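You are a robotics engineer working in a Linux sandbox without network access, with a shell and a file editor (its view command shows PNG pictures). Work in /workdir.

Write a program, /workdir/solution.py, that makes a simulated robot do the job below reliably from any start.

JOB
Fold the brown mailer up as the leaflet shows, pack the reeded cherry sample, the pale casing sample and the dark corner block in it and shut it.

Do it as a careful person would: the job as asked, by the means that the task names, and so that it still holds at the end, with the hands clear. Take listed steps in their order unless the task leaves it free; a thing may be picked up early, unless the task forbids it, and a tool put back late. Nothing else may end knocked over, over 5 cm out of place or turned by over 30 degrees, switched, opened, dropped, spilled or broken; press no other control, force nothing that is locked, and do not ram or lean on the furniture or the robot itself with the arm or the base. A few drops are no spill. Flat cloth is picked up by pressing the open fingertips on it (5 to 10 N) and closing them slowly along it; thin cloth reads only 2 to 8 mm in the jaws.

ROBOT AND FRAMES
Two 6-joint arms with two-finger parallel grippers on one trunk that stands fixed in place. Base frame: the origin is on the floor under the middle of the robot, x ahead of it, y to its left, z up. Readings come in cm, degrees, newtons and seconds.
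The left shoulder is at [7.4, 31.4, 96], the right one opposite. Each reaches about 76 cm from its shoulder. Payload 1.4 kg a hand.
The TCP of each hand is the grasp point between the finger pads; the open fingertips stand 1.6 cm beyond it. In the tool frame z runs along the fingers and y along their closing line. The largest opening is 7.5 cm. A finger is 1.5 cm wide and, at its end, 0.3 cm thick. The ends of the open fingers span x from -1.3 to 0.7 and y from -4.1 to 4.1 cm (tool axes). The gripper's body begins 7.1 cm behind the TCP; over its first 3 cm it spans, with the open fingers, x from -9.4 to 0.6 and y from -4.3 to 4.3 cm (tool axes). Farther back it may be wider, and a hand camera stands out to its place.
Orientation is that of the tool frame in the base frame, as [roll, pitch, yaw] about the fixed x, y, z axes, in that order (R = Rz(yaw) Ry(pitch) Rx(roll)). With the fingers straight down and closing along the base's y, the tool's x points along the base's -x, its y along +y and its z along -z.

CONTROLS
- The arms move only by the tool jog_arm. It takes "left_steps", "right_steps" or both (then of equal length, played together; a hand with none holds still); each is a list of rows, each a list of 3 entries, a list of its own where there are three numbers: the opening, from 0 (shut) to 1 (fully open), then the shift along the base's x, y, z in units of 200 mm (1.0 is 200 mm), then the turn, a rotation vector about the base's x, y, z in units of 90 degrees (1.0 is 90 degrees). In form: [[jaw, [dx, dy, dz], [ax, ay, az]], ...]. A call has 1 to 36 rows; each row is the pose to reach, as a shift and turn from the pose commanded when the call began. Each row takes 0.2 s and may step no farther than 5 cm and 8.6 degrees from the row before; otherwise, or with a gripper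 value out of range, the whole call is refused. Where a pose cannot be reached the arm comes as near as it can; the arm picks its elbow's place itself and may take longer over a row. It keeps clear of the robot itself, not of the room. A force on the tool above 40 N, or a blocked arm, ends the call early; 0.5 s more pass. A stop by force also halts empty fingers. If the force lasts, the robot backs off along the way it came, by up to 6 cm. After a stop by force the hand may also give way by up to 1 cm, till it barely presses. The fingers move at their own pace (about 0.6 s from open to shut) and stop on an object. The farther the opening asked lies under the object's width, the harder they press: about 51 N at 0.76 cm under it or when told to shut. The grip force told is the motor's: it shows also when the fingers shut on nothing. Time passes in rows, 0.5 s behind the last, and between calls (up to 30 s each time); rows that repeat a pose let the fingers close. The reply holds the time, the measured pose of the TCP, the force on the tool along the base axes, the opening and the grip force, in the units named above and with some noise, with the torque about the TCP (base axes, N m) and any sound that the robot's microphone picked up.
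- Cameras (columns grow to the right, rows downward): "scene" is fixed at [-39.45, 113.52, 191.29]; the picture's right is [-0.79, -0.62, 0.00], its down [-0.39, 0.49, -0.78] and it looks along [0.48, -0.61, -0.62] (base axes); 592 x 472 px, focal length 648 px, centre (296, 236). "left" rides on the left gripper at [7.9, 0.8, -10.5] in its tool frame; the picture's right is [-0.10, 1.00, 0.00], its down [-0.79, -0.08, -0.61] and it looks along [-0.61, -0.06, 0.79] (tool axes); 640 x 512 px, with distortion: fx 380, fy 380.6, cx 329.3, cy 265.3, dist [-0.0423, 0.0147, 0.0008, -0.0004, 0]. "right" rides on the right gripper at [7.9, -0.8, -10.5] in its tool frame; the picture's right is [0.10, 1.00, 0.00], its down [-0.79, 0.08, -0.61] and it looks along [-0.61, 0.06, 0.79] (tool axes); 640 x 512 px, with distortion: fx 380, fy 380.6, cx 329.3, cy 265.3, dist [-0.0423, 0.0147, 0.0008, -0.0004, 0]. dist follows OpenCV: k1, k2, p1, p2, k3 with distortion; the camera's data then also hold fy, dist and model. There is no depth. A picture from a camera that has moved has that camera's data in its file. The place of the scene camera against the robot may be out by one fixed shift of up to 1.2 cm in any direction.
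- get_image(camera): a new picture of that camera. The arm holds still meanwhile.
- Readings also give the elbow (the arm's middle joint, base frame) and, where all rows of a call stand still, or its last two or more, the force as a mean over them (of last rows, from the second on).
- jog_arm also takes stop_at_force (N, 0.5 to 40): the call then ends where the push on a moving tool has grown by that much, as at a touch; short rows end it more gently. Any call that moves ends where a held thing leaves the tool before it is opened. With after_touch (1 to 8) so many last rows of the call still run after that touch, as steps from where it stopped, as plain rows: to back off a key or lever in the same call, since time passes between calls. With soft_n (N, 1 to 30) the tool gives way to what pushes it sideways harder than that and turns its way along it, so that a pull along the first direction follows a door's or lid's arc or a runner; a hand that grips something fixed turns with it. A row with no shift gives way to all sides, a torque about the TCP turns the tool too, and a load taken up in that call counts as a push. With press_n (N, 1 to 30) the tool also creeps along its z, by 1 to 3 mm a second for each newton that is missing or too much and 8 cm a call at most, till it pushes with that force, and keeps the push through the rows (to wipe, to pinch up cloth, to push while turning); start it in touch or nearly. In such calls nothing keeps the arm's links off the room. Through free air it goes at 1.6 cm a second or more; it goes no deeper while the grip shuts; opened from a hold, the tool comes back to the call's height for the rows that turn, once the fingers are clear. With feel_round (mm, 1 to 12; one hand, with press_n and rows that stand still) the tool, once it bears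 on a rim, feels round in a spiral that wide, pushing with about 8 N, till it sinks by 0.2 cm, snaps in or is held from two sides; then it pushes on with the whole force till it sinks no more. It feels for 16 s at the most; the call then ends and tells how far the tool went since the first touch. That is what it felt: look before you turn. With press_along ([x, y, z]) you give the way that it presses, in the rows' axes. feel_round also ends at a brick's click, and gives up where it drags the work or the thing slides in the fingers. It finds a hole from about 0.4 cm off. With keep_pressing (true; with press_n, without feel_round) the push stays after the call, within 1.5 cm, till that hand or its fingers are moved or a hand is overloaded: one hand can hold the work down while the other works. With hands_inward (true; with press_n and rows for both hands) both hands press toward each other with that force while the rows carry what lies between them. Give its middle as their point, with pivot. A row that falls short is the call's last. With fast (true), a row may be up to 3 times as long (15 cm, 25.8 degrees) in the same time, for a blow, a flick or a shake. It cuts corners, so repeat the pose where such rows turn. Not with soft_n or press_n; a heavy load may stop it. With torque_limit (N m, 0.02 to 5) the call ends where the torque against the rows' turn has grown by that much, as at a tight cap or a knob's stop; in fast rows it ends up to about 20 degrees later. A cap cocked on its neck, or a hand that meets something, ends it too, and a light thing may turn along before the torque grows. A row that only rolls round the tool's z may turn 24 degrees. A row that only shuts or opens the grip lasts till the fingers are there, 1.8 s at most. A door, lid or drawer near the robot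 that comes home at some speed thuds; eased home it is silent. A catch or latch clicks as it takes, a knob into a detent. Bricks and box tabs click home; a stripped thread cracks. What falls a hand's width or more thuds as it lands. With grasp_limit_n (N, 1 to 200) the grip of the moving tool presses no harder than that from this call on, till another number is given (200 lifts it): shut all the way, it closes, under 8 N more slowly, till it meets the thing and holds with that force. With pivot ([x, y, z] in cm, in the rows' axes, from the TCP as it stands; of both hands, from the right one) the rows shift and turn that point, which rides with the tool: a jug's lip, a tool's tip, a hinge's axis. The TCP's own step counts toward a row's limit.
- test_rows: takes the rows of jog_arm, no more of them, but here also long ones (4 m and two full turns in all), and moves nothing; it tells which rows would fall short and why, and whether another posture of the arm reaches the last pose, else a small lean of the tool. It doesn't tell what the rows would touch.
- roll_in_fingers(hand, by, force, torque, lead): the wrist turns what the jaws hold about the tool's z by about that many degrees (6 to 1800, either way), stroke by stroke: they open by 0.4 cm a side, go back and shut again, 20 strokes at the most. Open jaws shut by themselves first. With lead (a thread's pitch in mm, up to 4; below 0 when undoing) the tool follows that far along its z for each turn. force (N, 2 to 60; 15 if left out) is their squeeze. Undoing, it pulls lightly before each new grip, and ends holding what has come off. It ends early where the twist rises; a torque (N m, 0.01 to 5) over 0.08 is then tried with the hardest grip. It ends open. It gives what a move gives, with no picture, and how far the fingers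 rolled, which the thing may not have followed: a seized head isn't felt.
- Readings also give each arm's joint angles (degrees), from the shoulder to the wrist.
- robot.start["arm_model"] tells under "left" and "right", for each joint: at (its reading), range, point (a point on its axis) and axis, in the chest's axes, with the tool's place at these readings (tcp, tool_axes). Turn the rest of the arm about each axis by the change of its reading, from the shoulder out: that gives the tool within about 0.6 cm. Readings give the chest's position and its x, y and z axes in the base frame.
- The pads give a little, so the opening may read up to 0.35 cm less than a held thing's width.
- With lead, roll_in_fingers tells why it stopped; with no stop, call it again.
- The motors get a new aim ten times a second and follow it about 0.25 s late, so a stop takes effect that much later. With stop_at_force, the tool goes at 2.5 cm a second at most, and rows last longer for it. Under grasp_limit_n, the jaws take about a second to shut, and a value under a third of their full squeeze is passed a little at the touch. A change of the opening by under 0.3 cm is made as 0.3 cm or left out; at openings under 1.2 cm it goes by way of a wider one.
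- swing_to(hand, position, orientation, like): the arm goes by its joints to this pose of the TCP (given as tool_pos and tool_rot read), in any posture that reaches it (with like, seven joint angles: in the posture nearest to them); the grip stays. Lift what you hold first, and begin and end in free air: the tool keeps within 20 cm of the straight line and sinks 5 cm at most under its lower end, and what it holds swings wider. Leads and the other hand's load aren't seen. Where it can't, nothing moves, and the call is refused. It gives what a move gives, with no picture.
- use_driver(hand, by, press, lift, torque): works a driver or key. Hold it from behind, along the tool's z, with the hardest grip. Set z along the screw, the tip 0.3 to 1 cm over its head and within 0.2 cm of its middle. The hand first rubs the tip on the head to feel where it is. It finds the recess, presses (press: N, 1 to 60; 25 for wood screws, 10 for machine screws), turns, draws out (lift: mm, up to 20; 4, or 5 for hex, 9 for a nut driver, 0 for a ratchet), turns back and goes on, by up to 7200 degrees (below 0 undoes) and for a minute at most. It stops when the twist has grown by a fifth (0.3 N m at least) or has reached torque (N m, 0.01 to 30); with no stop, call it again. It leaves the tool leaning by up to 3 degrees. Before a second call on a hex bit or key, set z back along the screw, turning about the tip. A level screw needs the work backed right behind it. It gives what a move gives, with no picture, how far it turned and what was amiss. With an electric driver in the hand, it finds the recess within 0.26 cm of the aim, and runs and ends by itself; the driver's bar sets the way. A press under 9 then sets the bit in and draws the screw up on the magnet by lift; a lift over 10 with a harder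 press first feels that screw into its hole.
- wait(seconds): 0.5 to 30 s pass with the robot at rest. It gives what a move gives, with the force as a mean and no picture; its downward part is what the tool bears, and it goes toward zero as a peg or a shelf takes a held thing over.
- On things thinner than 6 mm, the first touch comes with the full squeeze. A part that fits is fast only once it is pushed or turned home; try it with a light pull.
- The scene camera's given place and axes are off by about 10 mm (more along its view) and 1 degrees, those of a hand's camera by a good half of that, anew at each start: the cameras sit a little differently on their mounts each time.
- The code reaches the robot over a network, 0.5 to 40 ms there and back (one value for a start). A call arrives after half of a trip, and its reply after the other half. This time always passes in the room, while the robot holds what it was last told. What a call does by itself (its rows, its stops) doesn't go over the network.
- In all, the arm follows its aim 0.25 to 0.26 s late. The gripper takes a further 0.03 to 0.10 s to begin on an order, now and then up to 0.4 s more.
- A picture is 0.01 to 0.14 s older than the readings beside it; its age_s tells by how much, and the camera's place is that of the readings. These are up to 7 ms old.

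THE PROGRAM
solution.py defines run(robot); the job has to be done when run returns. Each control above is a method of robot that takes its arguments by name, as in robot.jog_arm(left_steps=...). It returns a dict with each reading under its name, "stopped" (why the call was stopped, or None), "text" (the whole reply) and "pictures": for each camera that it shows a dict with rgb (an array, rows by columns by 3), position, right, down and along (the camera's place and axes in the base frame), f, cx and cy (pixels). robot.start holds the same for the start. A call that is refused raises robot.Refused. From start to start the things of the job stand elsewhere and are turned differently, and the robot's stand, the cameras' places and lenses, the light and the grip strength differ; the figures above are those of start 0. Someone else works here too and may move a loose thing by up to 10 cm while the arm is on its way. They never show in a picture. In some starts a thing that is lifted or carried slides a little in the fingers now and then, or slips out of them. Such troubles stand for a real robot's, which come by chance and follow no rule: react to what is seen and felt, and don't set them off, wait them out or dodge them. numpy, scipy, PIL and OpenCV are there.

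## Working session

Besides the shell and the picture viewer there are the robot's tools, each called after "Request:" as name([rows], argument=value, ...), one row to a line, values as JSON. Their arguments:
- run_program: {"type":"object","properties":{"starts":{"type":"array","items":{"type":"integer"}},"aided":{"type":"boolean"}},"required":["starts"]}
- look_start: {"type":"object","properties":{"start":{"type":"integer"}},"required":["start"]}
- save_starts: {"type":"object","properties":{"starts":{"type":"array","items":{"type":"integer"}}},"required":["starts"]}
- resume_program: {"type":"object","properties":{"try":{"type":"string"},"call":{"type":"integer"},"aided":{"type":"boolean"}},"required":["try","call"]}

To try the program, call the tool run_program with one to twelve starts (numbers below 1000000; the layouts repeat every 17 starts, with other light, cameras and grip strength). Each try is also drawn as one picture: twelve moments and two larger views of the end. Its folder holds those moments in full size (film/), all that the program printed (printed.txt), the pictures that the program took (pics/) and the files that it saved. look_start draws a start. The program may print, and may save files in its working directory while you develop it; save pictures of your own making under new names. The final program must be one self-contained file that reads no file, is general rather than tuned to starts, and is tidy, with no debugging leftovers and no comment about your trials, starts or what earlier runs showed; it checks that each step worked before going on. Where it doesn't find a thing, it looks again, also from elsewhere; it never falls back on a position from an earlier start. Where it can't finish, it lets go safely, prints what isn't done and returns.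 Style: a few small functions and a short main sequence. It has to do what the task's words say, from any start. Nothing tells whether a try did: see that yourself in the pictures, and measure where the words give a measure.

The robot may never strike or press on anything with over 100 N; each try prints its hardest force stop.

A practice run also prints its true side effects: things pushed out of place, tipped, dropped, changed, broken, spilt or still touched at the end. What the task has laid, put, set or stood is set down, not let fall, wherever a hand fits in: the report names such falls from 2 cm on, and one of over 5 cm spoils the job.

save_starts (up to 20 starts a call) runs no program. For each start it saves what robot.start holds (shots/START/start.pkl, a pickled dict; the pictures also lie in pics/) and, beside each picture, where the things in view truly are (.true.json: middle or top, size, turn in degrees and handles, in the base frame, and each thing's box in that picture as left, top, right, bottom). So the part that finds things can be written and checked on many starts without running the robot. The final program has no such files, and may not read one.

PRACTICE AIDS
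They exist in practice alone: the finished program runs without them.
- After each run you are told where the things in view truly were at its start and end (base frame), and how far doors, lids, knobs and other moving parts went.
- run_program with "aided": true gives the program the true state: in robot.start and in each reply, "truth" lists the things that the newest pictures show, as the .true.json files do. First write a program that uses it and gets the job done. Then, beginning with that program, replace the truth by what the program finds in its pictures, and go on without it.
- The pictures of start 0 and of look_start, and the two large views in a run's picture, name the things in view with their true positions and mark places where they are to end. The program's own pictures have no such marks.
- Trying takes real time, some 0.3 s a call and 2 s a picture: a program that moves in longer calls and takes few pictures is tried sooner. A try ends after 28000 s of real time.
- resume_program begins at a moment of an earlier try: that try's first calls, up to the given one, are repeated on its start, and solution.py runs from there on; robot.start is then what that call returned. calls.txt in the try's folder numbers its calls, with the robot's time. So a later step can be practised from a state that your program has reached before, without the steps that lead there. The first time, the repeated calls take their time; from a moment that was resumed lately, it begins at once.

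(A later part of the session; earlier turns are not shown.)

```bash
cd /workdir && cat src/a_core.py
```

```text
"""Folds the brown mailer, packs the three wood samples in it and shuts it.

Lengths are in cm, angles in degrees and forces in N. Places are given in the robot's base
frame, but with heights counted from the table top.
"""
import contextlib
import itertools
import re
from collections import namedtuple

import cv2
import numpy as np
from scipy.ndimage import gaussian_filter1d, map_coordinates
from scipy.optimize import least_squares
from scipy.spatial.transform import Rotation

HANDS = ('left', 'right')
SIGN = {'left': 1, 'right': -1}
OTHER = {'left': 'right', 'right': 'left'}
TABLE_HEIGHT = 74  # nominal; the calibration takes up the difference


class Trouble(Exception):
    """A step did not go as it should."""


class Hitch(Trouble):
    """A move was stopped, refused or out of reach."""


# ---------------------------------------------------------------- geometry

X, Y, Z = np.eye(3)
ORIGIN = np.zeros(3)
inv, norm = np.linalg.inv, np.linalg.norm


def vec(*values):
    return np.array(values, float)


def cos(angle):
    return np.cos(np.radians(angle))


def sin(angle):
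    return np.sin(np.radians(angle))


def unit(v):
    return v / (norm(v, axis=-1, keepdims=True) + 1e-12)


def wrap(angle, period=360):
    return (angle + period / 2) % period - period / 2


def bearing(v):
    return np.degrees(np.arctan2(v[1], v[0]))


def rot(axis, angle):
    x, y, z = axis
    cross = np.array([[0, -z, y], [z, 0, -x], [-y, x, 0]])
    return np.eye(3) + sin(angle) * cross + (1 - cos(angle)) * cross @ cross


def rotvec(R):
    return Rotation.from_matrix(R).as_rotvec(degrees=True)


def pose(p=ORIGIN, R=np.eye(3)):
    T = np.eye(4)
    T[:3, :3], T[:3, 3] = R, p
    return T


def twist(v):
    """The pose of a shift v[:3] and a rotation vector v[3:]."""
    return pose(v[:3], rot(unit(v[3:]), norm(v[3:])))


def flat_pose(x, y, yaw=0):
    return pose([x, y, 0], rot(Z, yaw))


def spoke(angle):
    """The way a panel points, outward and up, when it is raised by this angle."""
    return vec(cos(angle), 0, sin(angle))


def hinged(point, axis, angle):
    R = rot(axis, angle)
    return pose(point - R @ point, R)


def apply(T, points):
    return np.asarray(points, float) @ T[:3, :3].T + T[:3, 3]


def difference(a, b):
    """Shift and rotation vector that lead from pose a to pose b."""
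    return b[:3, 3] - a[:3, 3], rotvec(b[:3, :3] @ a[:3, :3].T)


def blend(a, b, share):
    shift, turn = difference(a, b)
    return pose(a[:3, 3] + shift * share, rot(unit(turn), norm(turn) * share) @ a[:3, :3])


# ---------------------------------------------------------------- hand poses

# A waypoint: the pose T of a point of the hand (counted from between the fingertips), the force
# that the hand is to exert there, and the gap between the fingers.
Way = namedtuple('Way', 'T point push gap')
FULL_GAP = 7.5


def tool(tilt=0, lean=0, spin=0, yaw=0):
    """Fingers down and the camera on the robot's side; then the camera is spun toward the middle,
    and the top of the hand is leaned toward the robot and tilted outward."""
    down = np.column_stack([-Y, -X, -Z])
    return rot(Y, tilt) @ rot(Z, yaw) @ rot(X, lean) @ rot(Z, -spin) @ down


def pad(gap, x=0):
    """The tip of the outer finger, which with spin -90 is the far one; -pad() is the other."""
    return vec(x, -gap / 2, 0)


class Side:
    """Makes waypoints in one hand's half of the table, so that a step serves for either hand.

    Its axes are outward, away from the robot and up, squared to the given pose."""

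    def __init__(self, hand, centre):
        quarters = round(bearing(centre[:, 0]) / 90) + 1
        self.hand = hand
        self.mirror = np.diag([1, -SIGN[hand], 1, 1])
        self.frame = centre @ pose(R=rot(Z, -90 * quarters) @ np.diag([-SIGN[hand], 1, 1]))

    def __call__(self, p, R, push=ORIGIN, gap=0, point=ORIGIN):
        return Way(self.frame @ pose(p, R) @ self.mirror, self.mirror[:3, :3] @ point,
                   self.frame[:3, :3] @ push, gap)

    def local(self, p):
        return apply(inv(self.frame), p)


# ---------------------------------------------------------------- arms

TIP = pose([0, 0, 1.6])
JOINT_RANGE = vec([-148, -88, 2, -88, 2, -118], [173, 118, 175, 88, 178, 118])
WORK_RANGE = vec([-140, -80, 25, -84, 6, -114], [165, 112, 168, 84, 174, 114])
STIFFNESS = vec(80, 80, 80, 10, 10, 10)  # N m / rad
FRICTION = vec(.2, .75, .45, .35, .35, .35)  # by how much a moving joint trails its aim


def shoulder(hand):
    return vec(6, 30 * SIGN[hand])


def forward(hand, q):
    """The pose between the fingertips for joint angles q, with each joint's place and axis."""
    s = SIGN[hand]
    points = vec([6, 0, 91.91], [8, 0, 96], [8, 0, 122.4], [32.5, 0, 128.4], [39.9, 0, 132.35],
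                 [43.43, 0, 128.4], [58.13, 0, 124]) + [0, 30 * s, -TABLE_HEIGHT]
    T, places, axes = np.eye(4), [], []
    for point, axis, angle in zip(points, (-s * Z, Y, Y, Y, s * Z, -s * X), q - [0, 0, 90, 0, 90, 0]):
        places.append(apply(T, point))
        axes.append(T[:3, :3] @ axis)
        T = T @ hinged(point, axis, angle)
    return T @ pose(points[6], rot(Y, 90)), np.array(places), np.array(axes)


def inverse(hand, goal, q, point, limits):
    """Joint angles near q that bring the hand's point to the goal, and by how much they miss."""
    for _ in range(40):
        T, places, axes = forward(hand, q)
        T = T @ pose(point)
        shift, turn = difference(T, goal)
        miss = np.r_[shift, 5 * np.radians(turn)]
        jacobian = np.vstack([np.cross(axes, T[:3, 3] - places).T, 5 * axes.T])
        for _ in range(3):
            step = np.degrees(np.linalg.solve(jacobian.T @ jacobian + .3 * np.eye(6), jacobian.T @ miss))
            jacobian[:, (q <= limits[0]) & (step < 0) | (q >= limits[1]) & (step > 0)] = 0
        q = np.clip(q + step / max(1, abs(step).max() / 15), *limits)
        if abs(step).max() < .02:
            break
    return q, norm(miss)


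class Arm:
    """One arm, with the errors of its readings and the give and friction of its joints."""

    def __init__(self, hand, start):
        self.hand = hand
        self.errors = np.zeros(15)  # of the joint zeros, the camera mount and the shoulder's place
        self.heading, self.point = np.zeros(6), ORIGIN
        self.read(start)
        self.mount = inv(self.reading @ TIP) @ camera_pose(start['pictures'][hand])
        self.sent, self.goal, self.bias = self.reading, self.q, np.zeros(6)
        self.gap, self.push = min(self.opening, FULL_GAP), ORIGIN
        self.adrift = True  # whether the robot's commanded pose is only roughly known

    def read(self, reply):
        p, angles, joints, self.opening = (
            reply[f'{self.hand}_{key}'] for key in ('tool_pos', 'tool_rot', 'joint angles', 'opening'))
        self.reading = pose(p - TABLE_HEIGHT * Z, Rotation.from_euler('xyz', angles, degrees=True).as_matrix())
        self.q = inverse(self.hand, self.reading @ TIP, np.delete(joints, 2), ORIGIN, JOINT_RANGE)[0]

    def tip(self, q, errors=None):
        errors = self.errors if errors is None else errors
        return pose(errors[12:]) @ forward(self.hand, q + errors[:6])[0]

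    def camera(self, q, errors=None):
        errors = self.errors if errors is None else errors
        return self.tip(q, errors) @ self.mount @ twist(errors[6:12])

    def place(self):
        """Where the point of the last waypoint has got to."""
        return apply(self.tip(self.q), self.point)

    def solve(self, T, point, q=None):
        if q is None:
            q = vec(-SIGN[self.hand] * bearing(T[:2, 3] - shoulder(self.hand)), 40, 90, 45, 90, 0)
        zeros = self.errors[:6]
        q, miss = inverse(self.hand, pose(-self.errors[12:]) @ T, q + zeros, point, WORK_RANGE + zeros)
        return q - zeros, miss

    def reaches(self, way):
        q, miss = self.solve(way.T, way.point)
        return miss < .1 and q[2] > 33

    def row(self, q, motion):
        """The command that brings the joints to q against their friction and the wanted push."""
        self.heading = np.where(abs(motion) > .04, np.sign(motion), self.heading)
        T, places, axes = forward(self.hand, q)
        give = np.degrees(np.cross(axes, apply(T, self.point) - places) @ self.push / 100 / STIFFNESS)
        aim = np.clip(q + self.bias + self.heading * FRICTION + give, *JOINT_RANGE)
        return forward(self.hand, aim)[0] @ inv(TIP), self.gap

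    def plan(self, ways, step, turn):
        rows, before = [], self.q
        for way in ways:
            start, push, gap = self.tip(self.goal) @ pose(way.point), self.push, self.gap
            shift, angle = difference(start, way.T)
            count = int(np.ceil(max(1, norm(shift) / step, norm(angle) / turn, norm(way.push - push) / 3)))
            self.point = way.point
            for share in np.arange(1, count + 1) / count:
                q, miss = self.solve(blend(start, way.T, share), way.point, self.goal)
                if miss > 1.5:
                    raise Hitch(f'the {self.hand} hand does not reach {way.T[:3, 3].round()}')
                self.push, self.gap = push + (way.push - push) * share, gap + (way.gap - gap) * share
                rows.append(self.row(q, q - before))
                self.goal = before = q
        return rows

    def correct(self, tolerance):
        """Rows that aim beyond the goal by part of what is still missing."""
        if norm(difference(self.tip(self.q), self.tip(self.goal))[0]) <= tolerance:
            return []
        lag = self.goal - self.q
        lag[abs(lag) <= [.04, .04, .06, .1, .12, .3]] = 0
        change, rows = lag * np.where(np.sign(lag) == self.heading, .3, .05), []
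        for _ in range(2):
            self.bias = np.clip(self.bias + change, -8, 8)
            rows.append(self.row(self.goal, lag))
        return rows


class Rig:
    """The robot: moves its hands along waypoints and takes pictures."""

    def __init__(self, robot):
        self.robot, self.clicks = robot, 0
        self.arms = {hand: Arm(hand, robot.start) for hand in HANDS}

    def call(self, control, **arguments):
        try:
            reply = getattr(self.robot, control)(**arguments)
        except self.robot.Refused as refusal:
            raise Hitch(f'{control} was refused: {refusal}')
        self.clicks += str(reply.get('heard')).count('click')
        for hand, arm in self.arms.items():
            if f'{hand}_tool_pos' in reply:
                arm.read(reply)
        return reply

    def wait(self, seconds):
        self.call('wait', seconds=seconds)

    def look(self, hand):
        """Takes a picture. As the hand is in free air then, its commanded pose is set anew if need be."""
        arm = self.arms[hand]
        if arm.adrift:
            angles = Rotation.from_matrix(arm.sent[:3, :3]).as_euler('xyz', degrees=True)
            self.call('swing_to', hand=hand, position=(arm.sent[:3, 3] + TABLE_HEIGHT * Z).tolist(),
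                      orientation=angles.tolist(), like=np.insert(arm.q, 2, 0).tolist())
            arm.adrift = False
        return Picture(self.call('get_image', camera=hand)['pictures'][hand], arm.camera(arm.q))

    def jaws(self, hand, gap, force=200):
        """Moves the fingers alone, and limits their force from now on."""
        self.arms[hand].gap = gap
        self.play({hand: [(self.arms[hand].sent, gap)] * 5}, grasp_limit_n=force)

    def relax(self, *hands):
        """Forgets the corrections that were made for a load."""
        for hand in hands or HANDS:
            self.arms[hand].bias = np.zeros(6)

    def go(self, hand, *ways, **options):
        self.move({hand: ways}, **options)

    def move(self, paths, step=2.5, turn=7, within=None, tries=4):
        """Moves along the paths; with `within`, closes in on their ends to that distance."""
        try:
            self.play({hand: self.arms[hand].plan(ways, step, turn) for hand, ways in paths.items()})
            for _ in range(tries if within else 0):
                self.play({hand: self.arms[hand].correct(within) for hand in paths})
        except Hitch:
            self.relax(*paths)
            for hand in paths:
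                self.arms[hand].goal, self.arms[hand].push = self.arms[hand].q, ORIGIN
            raise

    def play(self, rows, **options):
        """Plays the hands' rows together, split up to the robot's limits."""
        hands = [hand for hand in rows if rows[hand]]
        fine, before = [], [self.arms[hand].sent for hand in hands]
        for i in range(max(map(len, rows.values()))):
            poses, gaps = zip(*(rows[hand][min(i, len(rows[hand]) - 1)] for hand in hands))
            count = 1 + int(max(max(norm(shift) / 4.8, norm(turn) / 8.3)
                                for shift, turn in map(difference, before, poses)))
            fine += [[(blend(a, b, (k + 1) / count), gap) for a, b, gap in zip(before, poses, gaps)]
                     for k in range(count)]
            before = poses
        for first in range(0, len(fine), 36):
            steps = {}
            for hand, part in zip(hands, zip(*fine[first:first + 36])):
                arm = self.arms[hand]
                changes = [(gap, *difference(arm.sent, T)) for T, gap in part]
                steps[f'{hand}_steps'] = [[float(np.clip(gap / FULL_GAP, 0, 1)), (shift / 20).tolist(),
                                           (turn / 90).tolist()] for gap, shift, turn in changes]
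                arm.sent = part[-1][0]
            reply = self.call('jog_arm', **steps, **options)
            stop = reply['stopped'] or next((key for key in reply if 'out of reach' in key), None)
            if stop:
                for hand in hands:
                    self.arms[hand].sent, self.arms[hand].adrift = self.arms[hand].reading, True
                if 'held thing left' not in stop:
                    raise Hitch(stop)
                done = first + int(re.search(r'row (\d+)', stop).group(1)) - 1
                return self.play(dict(zip(hands, zip(*fine[done:]))))
```

```bash
cd /workdir && cat src/c_setup.py src/e_pack.py
```

```text
# ---------------------------------------------------------------- looking

FLAT_PLACE = flat_pose(40, -10)  # where the back wall is folded
STATION = flat_pose(43, 0, -90)  # where the box is finished
BLANK_MIDDLE = vec(0, 3, 0)
SEEN = .35  # the share of the silhouette that has to fit


def aloft(hand, out=38, away=28, lean=0):
    return Side(hand, flat_pose(0, 0, -90))([out, away, 23], tool(0, lean))


def pointing(hand, target, distance, tilt, lean, spin=0, gap=0):
    R = tool(tilt, lean, spin)
    return Side(hand, flat_pose(*target[:2], -90))(-distance * R[:, 2], R, gap=gap)


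def outlooks(hand):
    """Poses from which a hand's camera covers its half of the table."""
    return [aloft(hand, 14, 27), aloft(hand, 28, 46, 8), aloft(hand, 46, 27)]


def best(fits):
    return max(fits, key=lambda fit: fit[1])


class Job(Rig):
    """The robot with what it knows of the things on the table."""

    def __init__(self, robot):
        super().__init__(robot)
        self.mailer, self.samples = Mailer(flat_pose(44, -8)), {}
        self.bare = None  # the free parts of the table
        self.picture = None  # the last one that showed the mailer
        self.holder, self.grip = None, None  # the hand that holds the mailer in place, and its waypoint

    def side(self, hand):
        return Side(hand, self.mailer.T)

    def expect(self, folds, **changes):
        self.mailer = self.mailer.folded(folds, **changes)

    def hold(self, hand, *ways, **options):
        self.go(hand, *ways, **options)
        self.holder, self.grip = hand, ways[-1]

    def see(self, hand, *creases, guesses=({},)):
        """Measures the mailer's pose and the given creases, beginning from each of the guessed folds;
        looks again from elsewhere if need be."""
        arm = self.arms[hand]
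        here = Way(arm.tip(arm.goal), ORIGIN, ORIGIN, arm.gap)
        for step in (None, [-2, 3 * SIGN[hand], 4], [0, 8 * SIGN[hand], 2]):
            if step:
                self.go(hand, here._replace(T=pose(step) @ here.T))
            picture = self.look(hand)
            fits = [picture.fit(self.mailer.folded(folds), creases) for folds in guesses]
            mailer, share = best(fits)
            if share < .65:
                moved = best(picture.fit(picture.search(guess._replace(T=self.mailer.T), 12, 36, 1.5), creases)
                             for guess, _ in fits)
                mailer, share = moved if moved[1] > share + .05 else (mailer, share)
            if share > SEEN:
                self.mailer, self.picture = mailer, picture
                return [mailer.folds[name] for name in creases]
        raise Trouble('the mailer is not to be seen where it should be')

    def note_samples(self, pictures):
        sightings = sorted((entry for picture in pictures for entry in picture.samples()),
                           key=lambda entry: -entry[0])
        found = {name: sample for _, name, sample in sightings}
        self.samples.update(found)
        return found


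def let_go(job, hand):
    """Sets down the sample that a hand may hold, opens the hand and draws it back."""
    arm = job.arms[hand]
    T = arm.tip(arm.q)
    job.relax(hand)
    if arm.gap < 3.5 < arm.opening:
        T = pose(-T[2, 3] * Z) @ T
        job.go(hand, Way(T, ORIGIN, ORIGIN, arm.gap), step=.6)
    opened = Way(pose(T[:3, 3], rot(X, -4 * SIGN[hand]) @ T[:3, :3]), ORIGIN, ORIGIN, min(arm.opening + 2, FULL_GAP))
    job.go(hand, *[opened] * 3, opened._replace(T=T @ pose(-np.clip(20 - T[2, 3], 0, 10) * Z)), aloft(hand))


def retried(failure, tries=3):
    """Repeats a step till it tells that it has worked. After a hitch the working hands draw back first."""
    def decorate(step):
        def repeated(job, *arguments):
            for _ in range(tries):
                try:
                    if result := step(job, *arguments):
                        return result
                except Hitch:
                    for hand in HANDS:
                        with contextlib.suppress(Hitch):
                            job.go(hand, job.grip) if hand == job.holder else let_go(job, hand)
            raise Trouble(failure.format(*arguments))
        return repeated
    return decorate


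# The doubt in an arm's joint zeros, its camera's place and turn on the hand, and its shoulder's place.
ERROR_SPREAD = vec(.7, .7, .7, 4, 1.5, 2, .4, .4, .6, .6, .6, .6, 1.5, .5, .5)
Shot = namedtuple('Shot', 'arm q picture edges')


def fingertips_in(picture, arm):
    """Pairs of a fingertip's place on the hand and its pixel."""
    tips = [vec(.54, y, -.08) for y in ([0] if arm.opening < .1 else vec(-1, 1) * (arm.opening / 2 + .2))]
    pixels = [picture.fingertip(picture.pixels(tip, arm.mount @ twist(arm.errors[6:12]))) for tip in tips]
    return [(tip, pixel) for tip, pixel in zip(tips, pixels) if pixel is not None]


def fit_errors(job, shots, tips):
    """Fits both arms' errors and the blank's pose to the shots; tells whether they all agree."""
    def misses(v):
        errors, blank = dict(zip(HANDS, v[3:].reshape(2, -1))), flat_pose(*v[:3])
        edges = [((apply(picture.T @ inv(arm.camera(q, errors[arm.hand])) @ blank, RIM_PLACE[numbers]) - seen)
                  * outward).sum(1) for arm, q, picture, (numbers, seen, outward, _) in shots]
        pixels = [picture.pixels(tip, arm.mount @ twist(errors[arm.hand][6:12])) - pixel
                  for arm, picture, (tip, pixel) in tips]
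        return edges, np.r_[np.ravel(pixels) / 3, v[3:] / np.tile(ERROR_SPREAD, 2) / 2]

    def weighted(v):
        edges, others = misses(v)
        return np.r_[np.concatenate(edges), others]

    T = job.mailer.T
    v = least_squares(weighted, np.r_[T[:2, 3], bearing(T[:, 0]), np.zeros(30)], ftol=1e-4).x
    if max(np.median(abs(edges)) for edges in misses(v)[0]) > .4:
        return False
    job.mailer = Mailer(flat_pose(*v[:3]))
    for hand, errors in zip(HANDS, v[3:].reshape(2, -1)):
        job.arms[hand].errors = errors
    return True


@retried('the pictures of the blank do not agree')
def calibrate(job, views):
    """Learns the errors of arms and cameras from pictures of the flat blank, and gives these."""
    shots, tips, taken = [], [], []
    for hand, arm in job.arms.items():
        for way in filter(arm.reaches, views(hand, apply(job.mailer.T, BLANK_MIDDLE))):
            job.go(hand, way, way, step=4)
            picture = job.look(hand)
            taken.append((arm, arm.q, picture))
            tips += [(arm, picture, tip) for tip in fingertips_in(picture, arm)]
            mailer, share = picture.fit(picture.search(job.mailer, 12, 18, 2), (), range(6), (3, 2, 1, .5, .3))
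            edges = picture.edges(mailer, .3)
            if share > SEEN and len(edges[0]) > 50:
                shots.append(Shot(arm, arm.q, picture, edges))
        job.go(hand, aloft(hand), step=4)
    enough = all(sum(shot.arm is arm for shot in shots) > 1 for arm in job.arms.values())
    if not (enough and fit_errors(job, shots, tips)):
        return find_blank(job)
    for arm, q, picture in taken:
        picture.T = arm.camera(q)
    return [picture for _, _, picture in taken]


def wide_views(hand, middle):
    target = np.clip(middle[0], 36, 48), SIGN[hand] * np.clip(SIGN[hand] * middle[1], -12, 20)
    return [pointing(hand, target, 20, 20, 5, gap=FULL_GAP), pointing(hand, target, 17, 40, 12),
            pointing(hand, target, 19, 25, 0, -45), *outlooks(hand)]


def close_views(hand, middle):
    target = middle + [4, 6 * SIGN[hand], 0]
    return [pointing(hand, target, *view) for view in (
        (16, 5, 5, 45, FULL_GAP), (15, 5, 32, 0, FULL_GAP), (13, 45, 30), (15, 50, 5), (17, 20, 5, -50),
        (16, 45, 0, -85))]


def find_blank(job):
    for out, away in (14, 30), (26, 40):
        job.move({hand: [aloft(hand, out, away)] for hand in HANDS}, step=4)
        fits = [picture.fit(picture.search(Mailer(flat_pose(44, -8)), 28, 180, 2), (), range(6), (3, 2, 1, .5))
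                for picture in map(job.look, HANDS)]
        mailer, share = best(fits)
        if share > SEEN:
            job.mailer = Mailer(flat_pose(*mailer.T[:2, 3], bearing(mailer.T[:, 0])))
            return job.move({hand: [aloft(hand)] for hand in HANDS}, step=4)
    raise Trouble('the flat mailer was not found')


def survey(job):
    """Finds the blank, the samples and the free parts of the table."""
    find_blank(job)
    pictures = calibrate(job, wide_views)
    job.bare = sum(picture.bare(grid(1, 0)) for picture in pictures) > sum(
        picture.at(picture.light, grid(1, 0)) > .4 for picture in pictures) / 2
    job.note_samples(pictures)
    for name in KINDS:
        if name not in job.samples:
            find_sample(job, name)


# ---------------------------------------------------------------- handling the samples

PACKING_LEAN = 25  # clears both the upright lid and the front wall


def nearer_hand(place):
    return 'left' if place[1] > 0 else 'right'


def poke(hand, place, z, push=ORIGIN, gap=0):
    """The fingertips at a place, the hand leaning back as far as the reach demands."""
    reach = place[:2] - shoulder(hand)
    lean = np.clip((norm(reach) - 42) * 2, 0, 40)
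    return Way(pose([*place[:2], z], rot(Z, bearing(reach) - 90) @ tool(0, lean)), ORIGIN, push, gap)


def find_sample(job, name):
    """Looks for a sample where it was last seen, then all over the table."""
    def view_of(place):
        hand = nearer_hand(place)
        return hand, poke(hand, place - unit(place - shoulder(hand)) * 4, 14, gap=FULL_GAP)

    hands = HANDS[::SIGN[nearer_hand(job.samples[name].place)]] if name in job.samples else HANDS
    views = [(hand, way._replace(gap=gap)) for gap in (FULL_GAP, 0) for hand in hands for way in outlooks(hand)]
    views[:0] = [view_of(job.samples[name].place)] if name in job.samples else []
    for hand, way in views:
        job.move({hand: [way], OTHER[hand]: [aloft(OTHER[hand])]}, step=4)
        if name in job.note_samples([job.look(hand)]):
            return
    raise Trouble(f'the {name} was not found')


def around(sample, lean):
    """Makes waypoints for the fingers on the two long sides of a sample. They take it short of its
    middle, so that in the box it leaves room for the tuck flap."""
    R = rot(Z, sample.heading - 90)
    return lambda z, gap, down=0: Way(pose([*sample.place - .7 * R[:2, 1], z], R @ tool(0, lean)),
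                                      vec(.54, 0, 0), -down * Z, gap)


def ways_to_hold(job, name, sample, leans):
    """Those of the leans at which a hand can hold the sample, each with the hand's heading."""
    hand, kind = nearer_hand(sample.place), KINDS[name]
    radial = bearing(sample.place - shoulder(hand))
    offsets = wrap(sample.heading - radial + np.arange(0, 360, 90 if kind.length == kind.width else 180))
    for lean in leans:
        for offset in sorted(offsets[abs(offsets) < 105], key=abs):
            held = Sample(sample.place, radial + offset)
            at = around(held, lean)
            camera_clear = lean == 0 or apply(at(0, 0).T, [9.5, 0, -12])[0] > 20.5
            if camera_clear and all(job.arms[hand].reaches(at(z, 0)) for z in (0, 8)):
                yield held, lean


def pull_closer(job, hand, place):
    """Hooks two fingertips behind a sample that lies too far off, and draws it in."""
    def at(distance, z, down=0):
        return poke(hand, shoulder(hand) + distance * unit(reach), z, -down * Z, 3)

    reach = place - shoulder(hand)
    behind, nearer = min(norm(reach) + 7, 65), max(norm(reach) - 10, 46)
    job.go(hand, at(behind, 6), at(behind, 3), within=.3)
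    job.go(hand, at(behind, 0, 1), at(behind, 0, 1), at(nearer, 0, 1), step=.8)
    job.go(hand, at(nearer + 1.5, 1), at(nearer + 1.5, 10))


def grips(job, hand, name):
    return abs(job.arms[hand].opening - KINDS[name].width) < .6


def pick_up(job, name, leans):
    """Takes a sample and lifts it a little; gives the hand and its lean, or None after a miss."""
    hand = nearer_hand(job.samples[name].place)
    held, lean = next(ways_to_hold(job, name, job.samples[name], leans), (None, None))
    if not held:
        return pull_closer(job, hand, job.samples[name].place)
    above = around(held, lean)(0, FULL_GAP)
    job.relax()
    job.go(hand, above._replace(T=above.T @ pose(-10 * Z)), within=.3)
    job.note_samples([job.look(hand)])
    sample = job.samples[name]
    if norm(sample.place - held.place) > 2.5:
        return None
    at = around(Sample(sample.place, held.heading + np.clip(wrap(sample.heading - held.heading, 90), -8, 8)), lean)
    job.go(hand, at(3.5, FULL_GAP), within=.25)
    job.go(hand, at(.4, FULL_GAP), step=1, within=.25)
    job.go(hand, at(0, FULL_GAP, 1), *[at(-.1, gap, 2) for gap in (7, 6, 5, 4, 3, 3, 3)])
    if not grips(job, hand, name):
        return job.go(hand, *[at(.5, FULL_GAP)] * 3, at(10, FULL_GAP))
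    job.go(hand, at(3.5, 3))
    return hand, lean


def footprint(name, sample, margin=0):
    half = vec(KINDS[name].length, KINDS[name].width) / 2 + margin
    return sample.place + vec(*itertools.product((-1, 0, 1), repeat=2)) * half @ rot(Z, -sample.heading)[:2, :2]


def in_the_way(job, points):
    """Whether the blank or the hands will sweep over one of these points."""
    path = np.linspace(apply(job.mailer.T, BLANK_MIDDLE), apply(FLAT_PLACE, BLANK_MIDDLE), 6)[:, :2]
    x, y = points.T
    return bool((norm(points[:, None] - path, axis=2) < 27).any()
                or ((x < 55.5) & (-42 < y) & (y < 26) | (x < 52) & (abs(y) < 42)).any())


def parking_place(job, name, hand, lean):
    """A free place on the table, out of the way if possible, from which the sample can be packed."""
    cells = grid(1, 0)[..., :2]
    others = [sample.place for other, sample in job.samples.items() if other != name]
    own = norm(cells - job.samples[name].place, axis=2) < 5
    free = cv2.morphologyEx((job.bare | own).astype(np.uint8), cv2.MORPH_CLOSE, np.ones((5, 5)))
    spots = [Sample(place, np.clip(bearing(place - shoulder(hand)), -10, 10)) for place in cells[free > 0]
             if nearer_hand(place) == hand and norm(place - shoulder(hand)) < (47 + lean / 2)
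             and all(norm((place - other) / [10, 8]) > 1 for other in others)]
    for spot in sorted(spots, key=lambda spot: (in_the_way(job, footprint(name, spot, .8)),
                                                norm(spot.place - vec(46, 46 * SIGN[hand])))):
        if (map_coordinates(free, (footprint(name, spot, 1.2) - cells[0, 0]).T[::-1], order=0).all()
                and all(any(ways_to_hold(job, name, spot, [each])) for each in (lean, PACKING_LEAN))):
            return spot
    raise Trouble(f'there is no room to put the {name} aside')


def ready_to_pack(job, name):
    return any(ways_to_hold(job, name, job.samples[name], [PACKING_LEAN]))


@retried('the {} could not be put aside', 10)
def put_aside(job, name):
    """Moves a sample to where it is out of the way and easy to take."""
    find_sample(job, name)
    if ready_to_pack(job, name) and not in_the_way(job, footprint(name, job.samples[name])):
        return True
    if taken := pick_up(job, name, (PACKING_LEAN, 12, 36, 0)):
        hand, lean = taken
        job.samples[name] = parking_place(job, name, hand, lean)
        at = around(job.samples[name], lean)
        job.go(hand, at(3.5, 3), within=.3)
        job.go(hand, at(0, 3, 2), step=.6)
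        job.go(hand, *[at(.3, 6.5)] * 3, at(8, 6.5))
    return False


# ---------------------------------------------------------------- sliding the blank

DRAG_SPOTS = vec(*[(x, y, 0) for x, y in both_halves(
    [(4, -9), (12, -8.8), (18, -2.5), (18, 2.5), (12, 8.8), (6, 15), (11, 18.5), (4, 25)])])
DRAG_FORCE = 5
DRAG_YIELD = .75  # the share of the fingertips' way that the blank follows


def on_blank(point):
    return any(cv2.pointPolygonTest(corners[:, :2].astype(np.float32), point[:2], True) > -.2 for corners in CORNERS)


def drag_tracks(job, shift, turn):
    """Two fingertips' tracks, as far apart as can be, for this move of the blank."""
    T = job.mailer.T
    middle = apply(T, BLANK_MIDDLE)
    table_edge = np.percentile(grid(1, 0)[0, job.bare[job.bare.any(1)].argmax(1), 0], 10)
    for part in 1, .75, .5, .3:
        tracks = np.stack([apply(pose(shift * t) @ hinged(middle, Z, turn * t) @ T, DRAG_SPOTS)
                           for t in np.linspace(0, part, 14)], 1)
        tracks = [track for track in tracks if track[:, 0].min() > max(table_edge + 2, 25)
                  and norm(track[-1] - track[0]) < 11 and on_blank(apply(inv(T), track[7]))]  # the fingers slip
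        usable = [[track for track in tracks if norm(track[:, :2] - shoulder(hand), axis=1).max() < 58]
                  for hand in HANDS]
        spread, pair = max((((a - b)[:, 1].min(), (a, b)) for a, b in itertools.product(*usable)),
                           key=lambda entry: entry[0], default=(0, None))
        if spread > 19:
            return dict(zip(HANDS, pair))
    raise Trouble('the hands do not reach the blank')


@retried('the blank could not be slid into place', 22)
def slide_blank(job):
    """Slides the flat blank under two fingertips toward where the folding begins."""
    middle, press = apply(job.mailer.T, BLANK_MIDDLE), -DRAG_FORCE * Z
    job.move({hand: [pointing(hand, [42, np.clip(middle[1], -12, 4) + 8 * SIGN[hand]], 18, 22, 8)]
              for hand in HANDS}, step=4)
    job.see(nearer_hand(middle))
    shift = apply(FLAT_PLACE, BLANK_MIDDLE) - apply(job.mailer.T, BLANK_MIDDLE)
    turn = -bearing(job.mailer.T[:, 0])
    if abs(turn) < 4 and norm(shift) < 1.5:
        job.move({hand: [aloft(hand)] for hand in HANDS}, step=4)
        return True
    tracks = drag_tracks(job, shift / DRAG_YIELD, np.clip(turn / DRAG_YIELD, -45, 45)).items()
    job.move({hand: [poke(hand, track[0], 6), poke(hand, track[0], 1.5)] for hand, track in tracks}, step=3)
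    job.move({hand: [poke(hand, track[0], 0, press)] for hand, track in tracks}, step=.5)
    job.move({hand: [poke(hand, b, 0, press + DRAG_FORCE / 2 * unit(b - a)) for a, b in zip(track, track[1:])]
              for hand, track in tracks}, step=4)
    job.move({hand: [poke(hand, track[-1], 0, press), poke(hand, track[-1], 1.2), poke(hand, track[-1], 6)]
              for hand, track in tracks})
    (a, b), (c, d) = (track[[0, -1]] for _, track in tracks)
    moved = pose((b + d - a - c) / 2) @ hinged((a + c) / 2, Z, wrap(bearing(b - d) - bearing(a - c)))
    job.expect({}, T=blend(job.mailer.T, moved @ job.mailer.T, DRAG_YIELD))
    return False


def make_room(job):
    for name in sorted(KINDS, key=lambda name: job.samples[name].place[0]):
        put_aside(job, name)
    slide_blank(job)
    calibrate(job, close_views)


# ---------------------------------------------------------------- packing

def place_in_box(job, hand, name):
    """Sets the held sample down in the box and pushes it along into its slot."""
    side, slot, loose = job.side(hand), -SIGN[hand] * KINDS[name].slot, KINDS[name].width + .6
    out, swing = np.clip(slot, -3.8, 3.8), -np.sign(slot)

    def at(x, z, gap=3, tilt=0, down=0, away=0):
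        return side([x, away, z], tool(tilt, PACKING_LEAN), -down * Z, gap, vec(.54, 0, 0))

    job.go(hand, at(24, 3.5, away=-2), at(19, 10, away=-2))
    if not grips(job, hand, name):
        return False
    job.go(hand, at(out, 10), at(out, 8), within=.25)
    job.go(hand, at(out, 3), step=1, within=.2)
    job.go(hand, at(out, .3, down=2), step=.5)
    held = grips(job, hand, name)
    job.go(hand, *[at(out, .8, loose)] * 3, at(slot - .3 * swing, 1.1, loose, 15 * swing), step=.5, turn=3, within=.2)
    job.go(hand, at(out, 8, loose, 10 * swing), at(out, 13, loose), at(14, 15, loose, 15, away=-4))
    return held


def lies_in_box(job, hand, name):
    job.relax(hand)
    job.go(hand, job.side(hand)([9, -4, 17], tool(20, 5)))
    job.see(hand, 'lid')
    kind = KINDS[name]
    spots = vec(*itertools.product(kind.slot + vec(-1, 0, 1), (0, 1, 2), [1.2]))
    hue = np.median(job.picture.at(job.picture.hue, apply(job.mailer.T, spots)))
    job.go(hand, aloft(hand))
    return (hue - 1.05) * np.sign(kind.hue - 1) > .15


@retried('the {} could not be packed', 6)
def pack(job, name):
    find_sample(job, name)
    if not ready_to_pack(job, name):
        put_aside(job, name)
    overlook(job, nearer_hand(job.samples[name].place), 'lid')
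    if not (taken := pick_up(job, name, [PACKING_LEAN])):
        return False
    set_down = place_in_box(job, taken[0], name)
    return lies_in_box(job, taken[0], name) or set_down


def slide_inward(job, hand):
    """A fingertip dips in along the opposite wall and pushes the sample there up to the block,
    out of the way of the lid's wing."""
    def at(out, z):
        return job.side(hand)([out, 0, z], tool(22, PACKING_LEAN))

    job.go(hand, at(16, 14), at(-4, 12), at(-7.3, 3.4), within=.3)
    job.go(hand, at(-8.9, 3.2), step=.5, within=.2)
    job.go(hand, at(-8.9, 1), at(-8.9, 1), at(-7.2, 1), at(-7.2, 1), at(-7.6, 3.2), step=.4)
    job.go(hand, at(-4, 12), at(16, 14), aloft(hand))


def pack_samples(job):
    for name in KINDS:
        pack(job, name)
    for hand in HANDS:
        slide_inward(job, hand)


# ---------------------------------------------------------------- the lid

SLANT_IN = tool(45, 0, -90)  # reaches in from the side, with the fingers closing across the lid


def lid_end(lid, tuck=0):
    """The frame on the tuck flap's crease, with z along the flap, at these folds."""
    return pose([0, HALF_DEPTH, 6.47], rot(X, lid)) @ pose([0, 0, 10.96], rot(X, tuck))


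def on_lid(side, back=0, gap=0, down=0):
    """The fingers on both faces of the upright lid, or drawn back from there."""
    return side(vec(3.5, HALF_DEPTH, 15.4) + back * spoke(45), SLANT_IN, -down * Z, gap)


def beside_lid(side):
    return side([20, 3, 25], tool(40, 5, -70), gap=5.2)


@retried('the lid could not be pinched')
def take_lid(job, hand):
    overlook(job, hand, 'lid')
    side = job.side(hand)
    job.go(hand, beside_lid(side), on_lid(side, 11, 5.2), within=.3)
    job.go(hand, on_lid(side, 0, 5.2), within=.2)
    job.hold(hand, *[on_lid(side, 0, gap) for gap in (3.75, 2.25, 1.1, 0, 0, 0)], on_lid(side, down=3))
    return pinches_card(job, hand) or leave_lid(job, side)


def leave_lid(job, side):
    job.holder = None
    job.go(side.hand, on_lid(side), *[on_lid(side, 0, 4.5)] * 3, on_lid(side, 11, 4.5), beside_lid(side))


@retried('the {} wing does not stay folded')
def fold_wing(job, hand):
    """A fingertip swings the lid's wing inward, far enough that it springs back to a right angle."""
    side = job.side(hand)

    def at(angle, radius=4.4, z=13, force=0):
        return side(vec(8.7, HALF_DEPTH, z) + rot(Z, -angle) @ [radius, .55, 0],
                    tool(np.interp(angle, [90, 150], [50, 55]), np.interp(angle, [0, 60, 150], [5, 15, 40])),
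                    -force * vec(sin(angle), cos(angle), 0))

    job.go(hand, at(0, 14, 16), at(-15, 10), at(-25), within=.3)
    for angles in range(0, 76, 15), (90, 105, 120), (135, 146):
        job.go(hand, *[at(angle, force=angle / 60) for angle in angles], step=1, within=.3, tries=2)
    job.wait(SET_TIME)
    job.relax(hand)
    job.go(hand, at(130, force=1), at(110), at(90), at(70), at(50, 10))
    return fold_of(job, hand, f'{hand} wing', 86, 'lid') > 70


def fold_wings(job):
    for hand, holder in ('right', 'left'), ('left', 'right'):
        take_lid(job, holder)
        overlook(job, hand, 'lid')
        fold_wing(job, hand)
        job.expect({}, T=STATION)
        job.go(holder, on_lid(job.side(holder)), step=.5, within=.2)
        leave_lid(job, job.side(holder))


def lid_folds(job, hand, *creases):
    """Looks at the box and measures its lid, wherever that has sprung to."""
    tuck = min(job.mailer.folds.get('tuck', 0), 55)
    return overlook(job, hand, 'lid', *creases, guesses=[{}] + [{'lid': lid, 'tuck': tuck} for lid in (55, 30, 0)])


@contextlib.contextmanager
def backed_up(job, out):
    """Keeps a left fingertip behind the back wall, so that the box neither slides nor tips."""
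    lid_folds(job, 'left')
    side = job.side('left')
    *path, touch = [side([20, 8, 14], tool(45, 8)), side([13, 8.2, 8], tool(50, 4)),
                    *[side([out, y, 5], tool(50, -3)) for y in (7.85, 6.45)]]
    job.go('left', *path, within=.3)
    job.hold('left', touch, step=.5, within=.15)
    try:
        yield
    finally:
        job.holder = None
        job.go('left', *path[::-1])


@retried('the tuck flap does not stay folded')
def crease_tuck(job):
    """The right hand pinches the tuck flap, sets the lid upright by it and pre-folds it."""
    def at(lid, tuck, back=0, gap=0, down=0):
        R = rot(X, min(lid + tuck, 60 if lid > 0 else 90))
        return side(apply(lid_end(lid, tuck), [3.5, 0, 3]) + back * R @ spoke(45), R @ SLANT_IN, -down * Z, gap)

    start = vec(*lid_folds(job, 'right', 'tuck'))
    side, pinched = job.side('right'), start * 60 / max(start.sum(), 60)
    job.go('right', beside_lid(side), at(*start, 7, 5.2), within=.3)
    job.go('right', at(*start, 0, 5.2), within=.2)
    gaps = 3.75, 2.25, 1.1, 0, 0, 0
    job.go('right', *[at(*folds, 0, gap) for folds, gap in zip(np.linspace(start, pinched, len(gaps)), gaps)])
    if not pinches_card(job, 'right'):
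        return let_go(job, 'right')
    for stages in np.linspace(pinched, (-1, 60), 5)[1:], [(-6, 75), (-12, 90)], [(-15, 100), (-18, 107)]:
        job.go('right', *[at(*folds, down=2) for folds in stages], step=1, turn=5, within=.3, tries=2)
    job.wait(SET_TIME)
    job.expect({'tuck': 58} if pinches_card(job, 'right') else {})
    job.relax('right')
    job.go('right', at(-15, 100), at(-10, 85), at(-5, 70), *[at(-3, 65, 0, 3)] * 3, at(-3, 65, 7, 3), step=1.5, turn=5)
    job.go('right', before_lid(side))
    lid, tuck = lid_folds(job, 'right', 'tuck')
    return lid < 12 and tuck > 45


def before_lid(side):
    return side([19, -2, 25], tool(35, 15, -50), gap=6)


def turned(lean):
    return rot(X, lean) @ tool(42, 0, -90)


def steer_tuck(job):
    """One finger folds the tuck flap down and the other closes on the lid, so that they hold the corner
    between them; then the hand turns with the lid and swings the flap in behind the front wall."""
    side, start = job.side('right'), max(round(job.mailer.folds['lid']), 0)

    def at(lid, tuck, gap=None, off=.2, force=0):
        place = apply(lid_end(lid, tuck), [0, off, 3.6])
        lean = min(lid - 12 + (115 - tuck) / 3, 46)
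        gap = gap or (.2 - apply(inv(lid_end(lid)), place)[1]) / cos(lid - lean)
        return side(place, turned(lean), lid_end(lid)[:3, :3] @ [0, -force, (57 - tuck) / 22], gap, -pad(gap, -.5))

    job.go('right', before_lid(side), side([11, 1, 24], tool(35, 10, -90), gap=6))
    job.go('right', at(start, 57, 6, 3), at(start, 57, 6, 1.2), within=.3)
    job.go('right', *[at(start + tuck / 20 - 3, tuck, 6) for tuck in (60, 75, 90, 103, 112)], step=.6, within=.25)
    job.go('right', *[at(start + 3, 115)] * 3)
    for lid in [*range(start + 16, 68, 13), 72]:
        job.go('right', at(lid, 115, force=.5 + lid / 50), step=.5, turn=3, within=.4, tries=2)
    job.relax('right')


def press_lid(job, tucked_in):
    side = job.side('right')

    def on_top(lid, gap=6, down=0, off=.2):
        return side(apply(lid_end(lid), [0, off, -2.46]), turned(15), -down * Z, gap, pad(gap, .5))

    if tucked_in:
        job.go('right', before_lid(side), on_top(72, 4.5, off=5))
    else:
        steer_tuck(job)
    job.expect({'lid': 90, 'tuck': 90})
    job.go('right', on_top(74, 4.5, 3), on_top(76, down=3), step=.4, turn=3)
    job.go('right', on_top(82, down=6), on_top(90, down=10), step=.4, within=.3, tries=2)
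    job.wait(8)
    job.relax('right')
    job.go('right', on_top(88, down=3), on_top(80), on_top(80, off=6))


def lid_is_down(job):
    """Whether the lid's top, and not its tuck flap, shows just above the front wall."""
    lid, = lid_folds(job, 'right')
    lines = [[(x, y, z) for x in range(-7, 8)] for y, z in ((-5.8, 4), (-5.3, 7.2), (0, 6.6))]
    wall, rim, top = np.median(job.picture.at(job.picture.light, apply(job.mailer.T, lines)), 1)
    return lid > 80 and abs(rim - top) < abs(rim - wall)


@retried('the lid does not stay shut')
def shut_lid(job):
    """Brings the tuck flap in and presses the lid down; with its flaps inside it stays there."""
    if not (tucked_in := job.mailer.folds['lid'] > 66):
        with backed_up(job, 7):
            crease_tuck(job)
    with backed_up(job, 3.5):
        press_lid(job, tucked_in)
    return lid_is_down(job)


def close_box(job):
    shut_lid(job)
    job.move({hand: [aloft(hand)] for hand in HANDS})


# ---------------------------------------------------------------- the job

STEPS = {
    'find the things': survey,
    'make room for folding': make_room,
    'fold the back wall': fold_back_wall,
    'fold the front wall': fold_front_wall,
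    'fold and lock the right wall': fold_right_side,
    'fold and lock the left wall': fold_left_side,
    'pack the samples': pack_samples,
    "fold the lid's wings": fold_wings,
    'shut the lid': close_box,
}


def run(robot):
    job = Job(robot)
    for number, step in enumerate(STEPS.values()):
        try:
            step(job)
        except Exception as trouble:
            for hand in HANDS:
                with contextlib.suppress(Trouble):
                    let_go(job, hand)
            return print(f'Gave up: {trouble}. Not done: {", ".join(list(STEPS)[number:])}.')
    print('The mailer is folded, packed and shut.')
```

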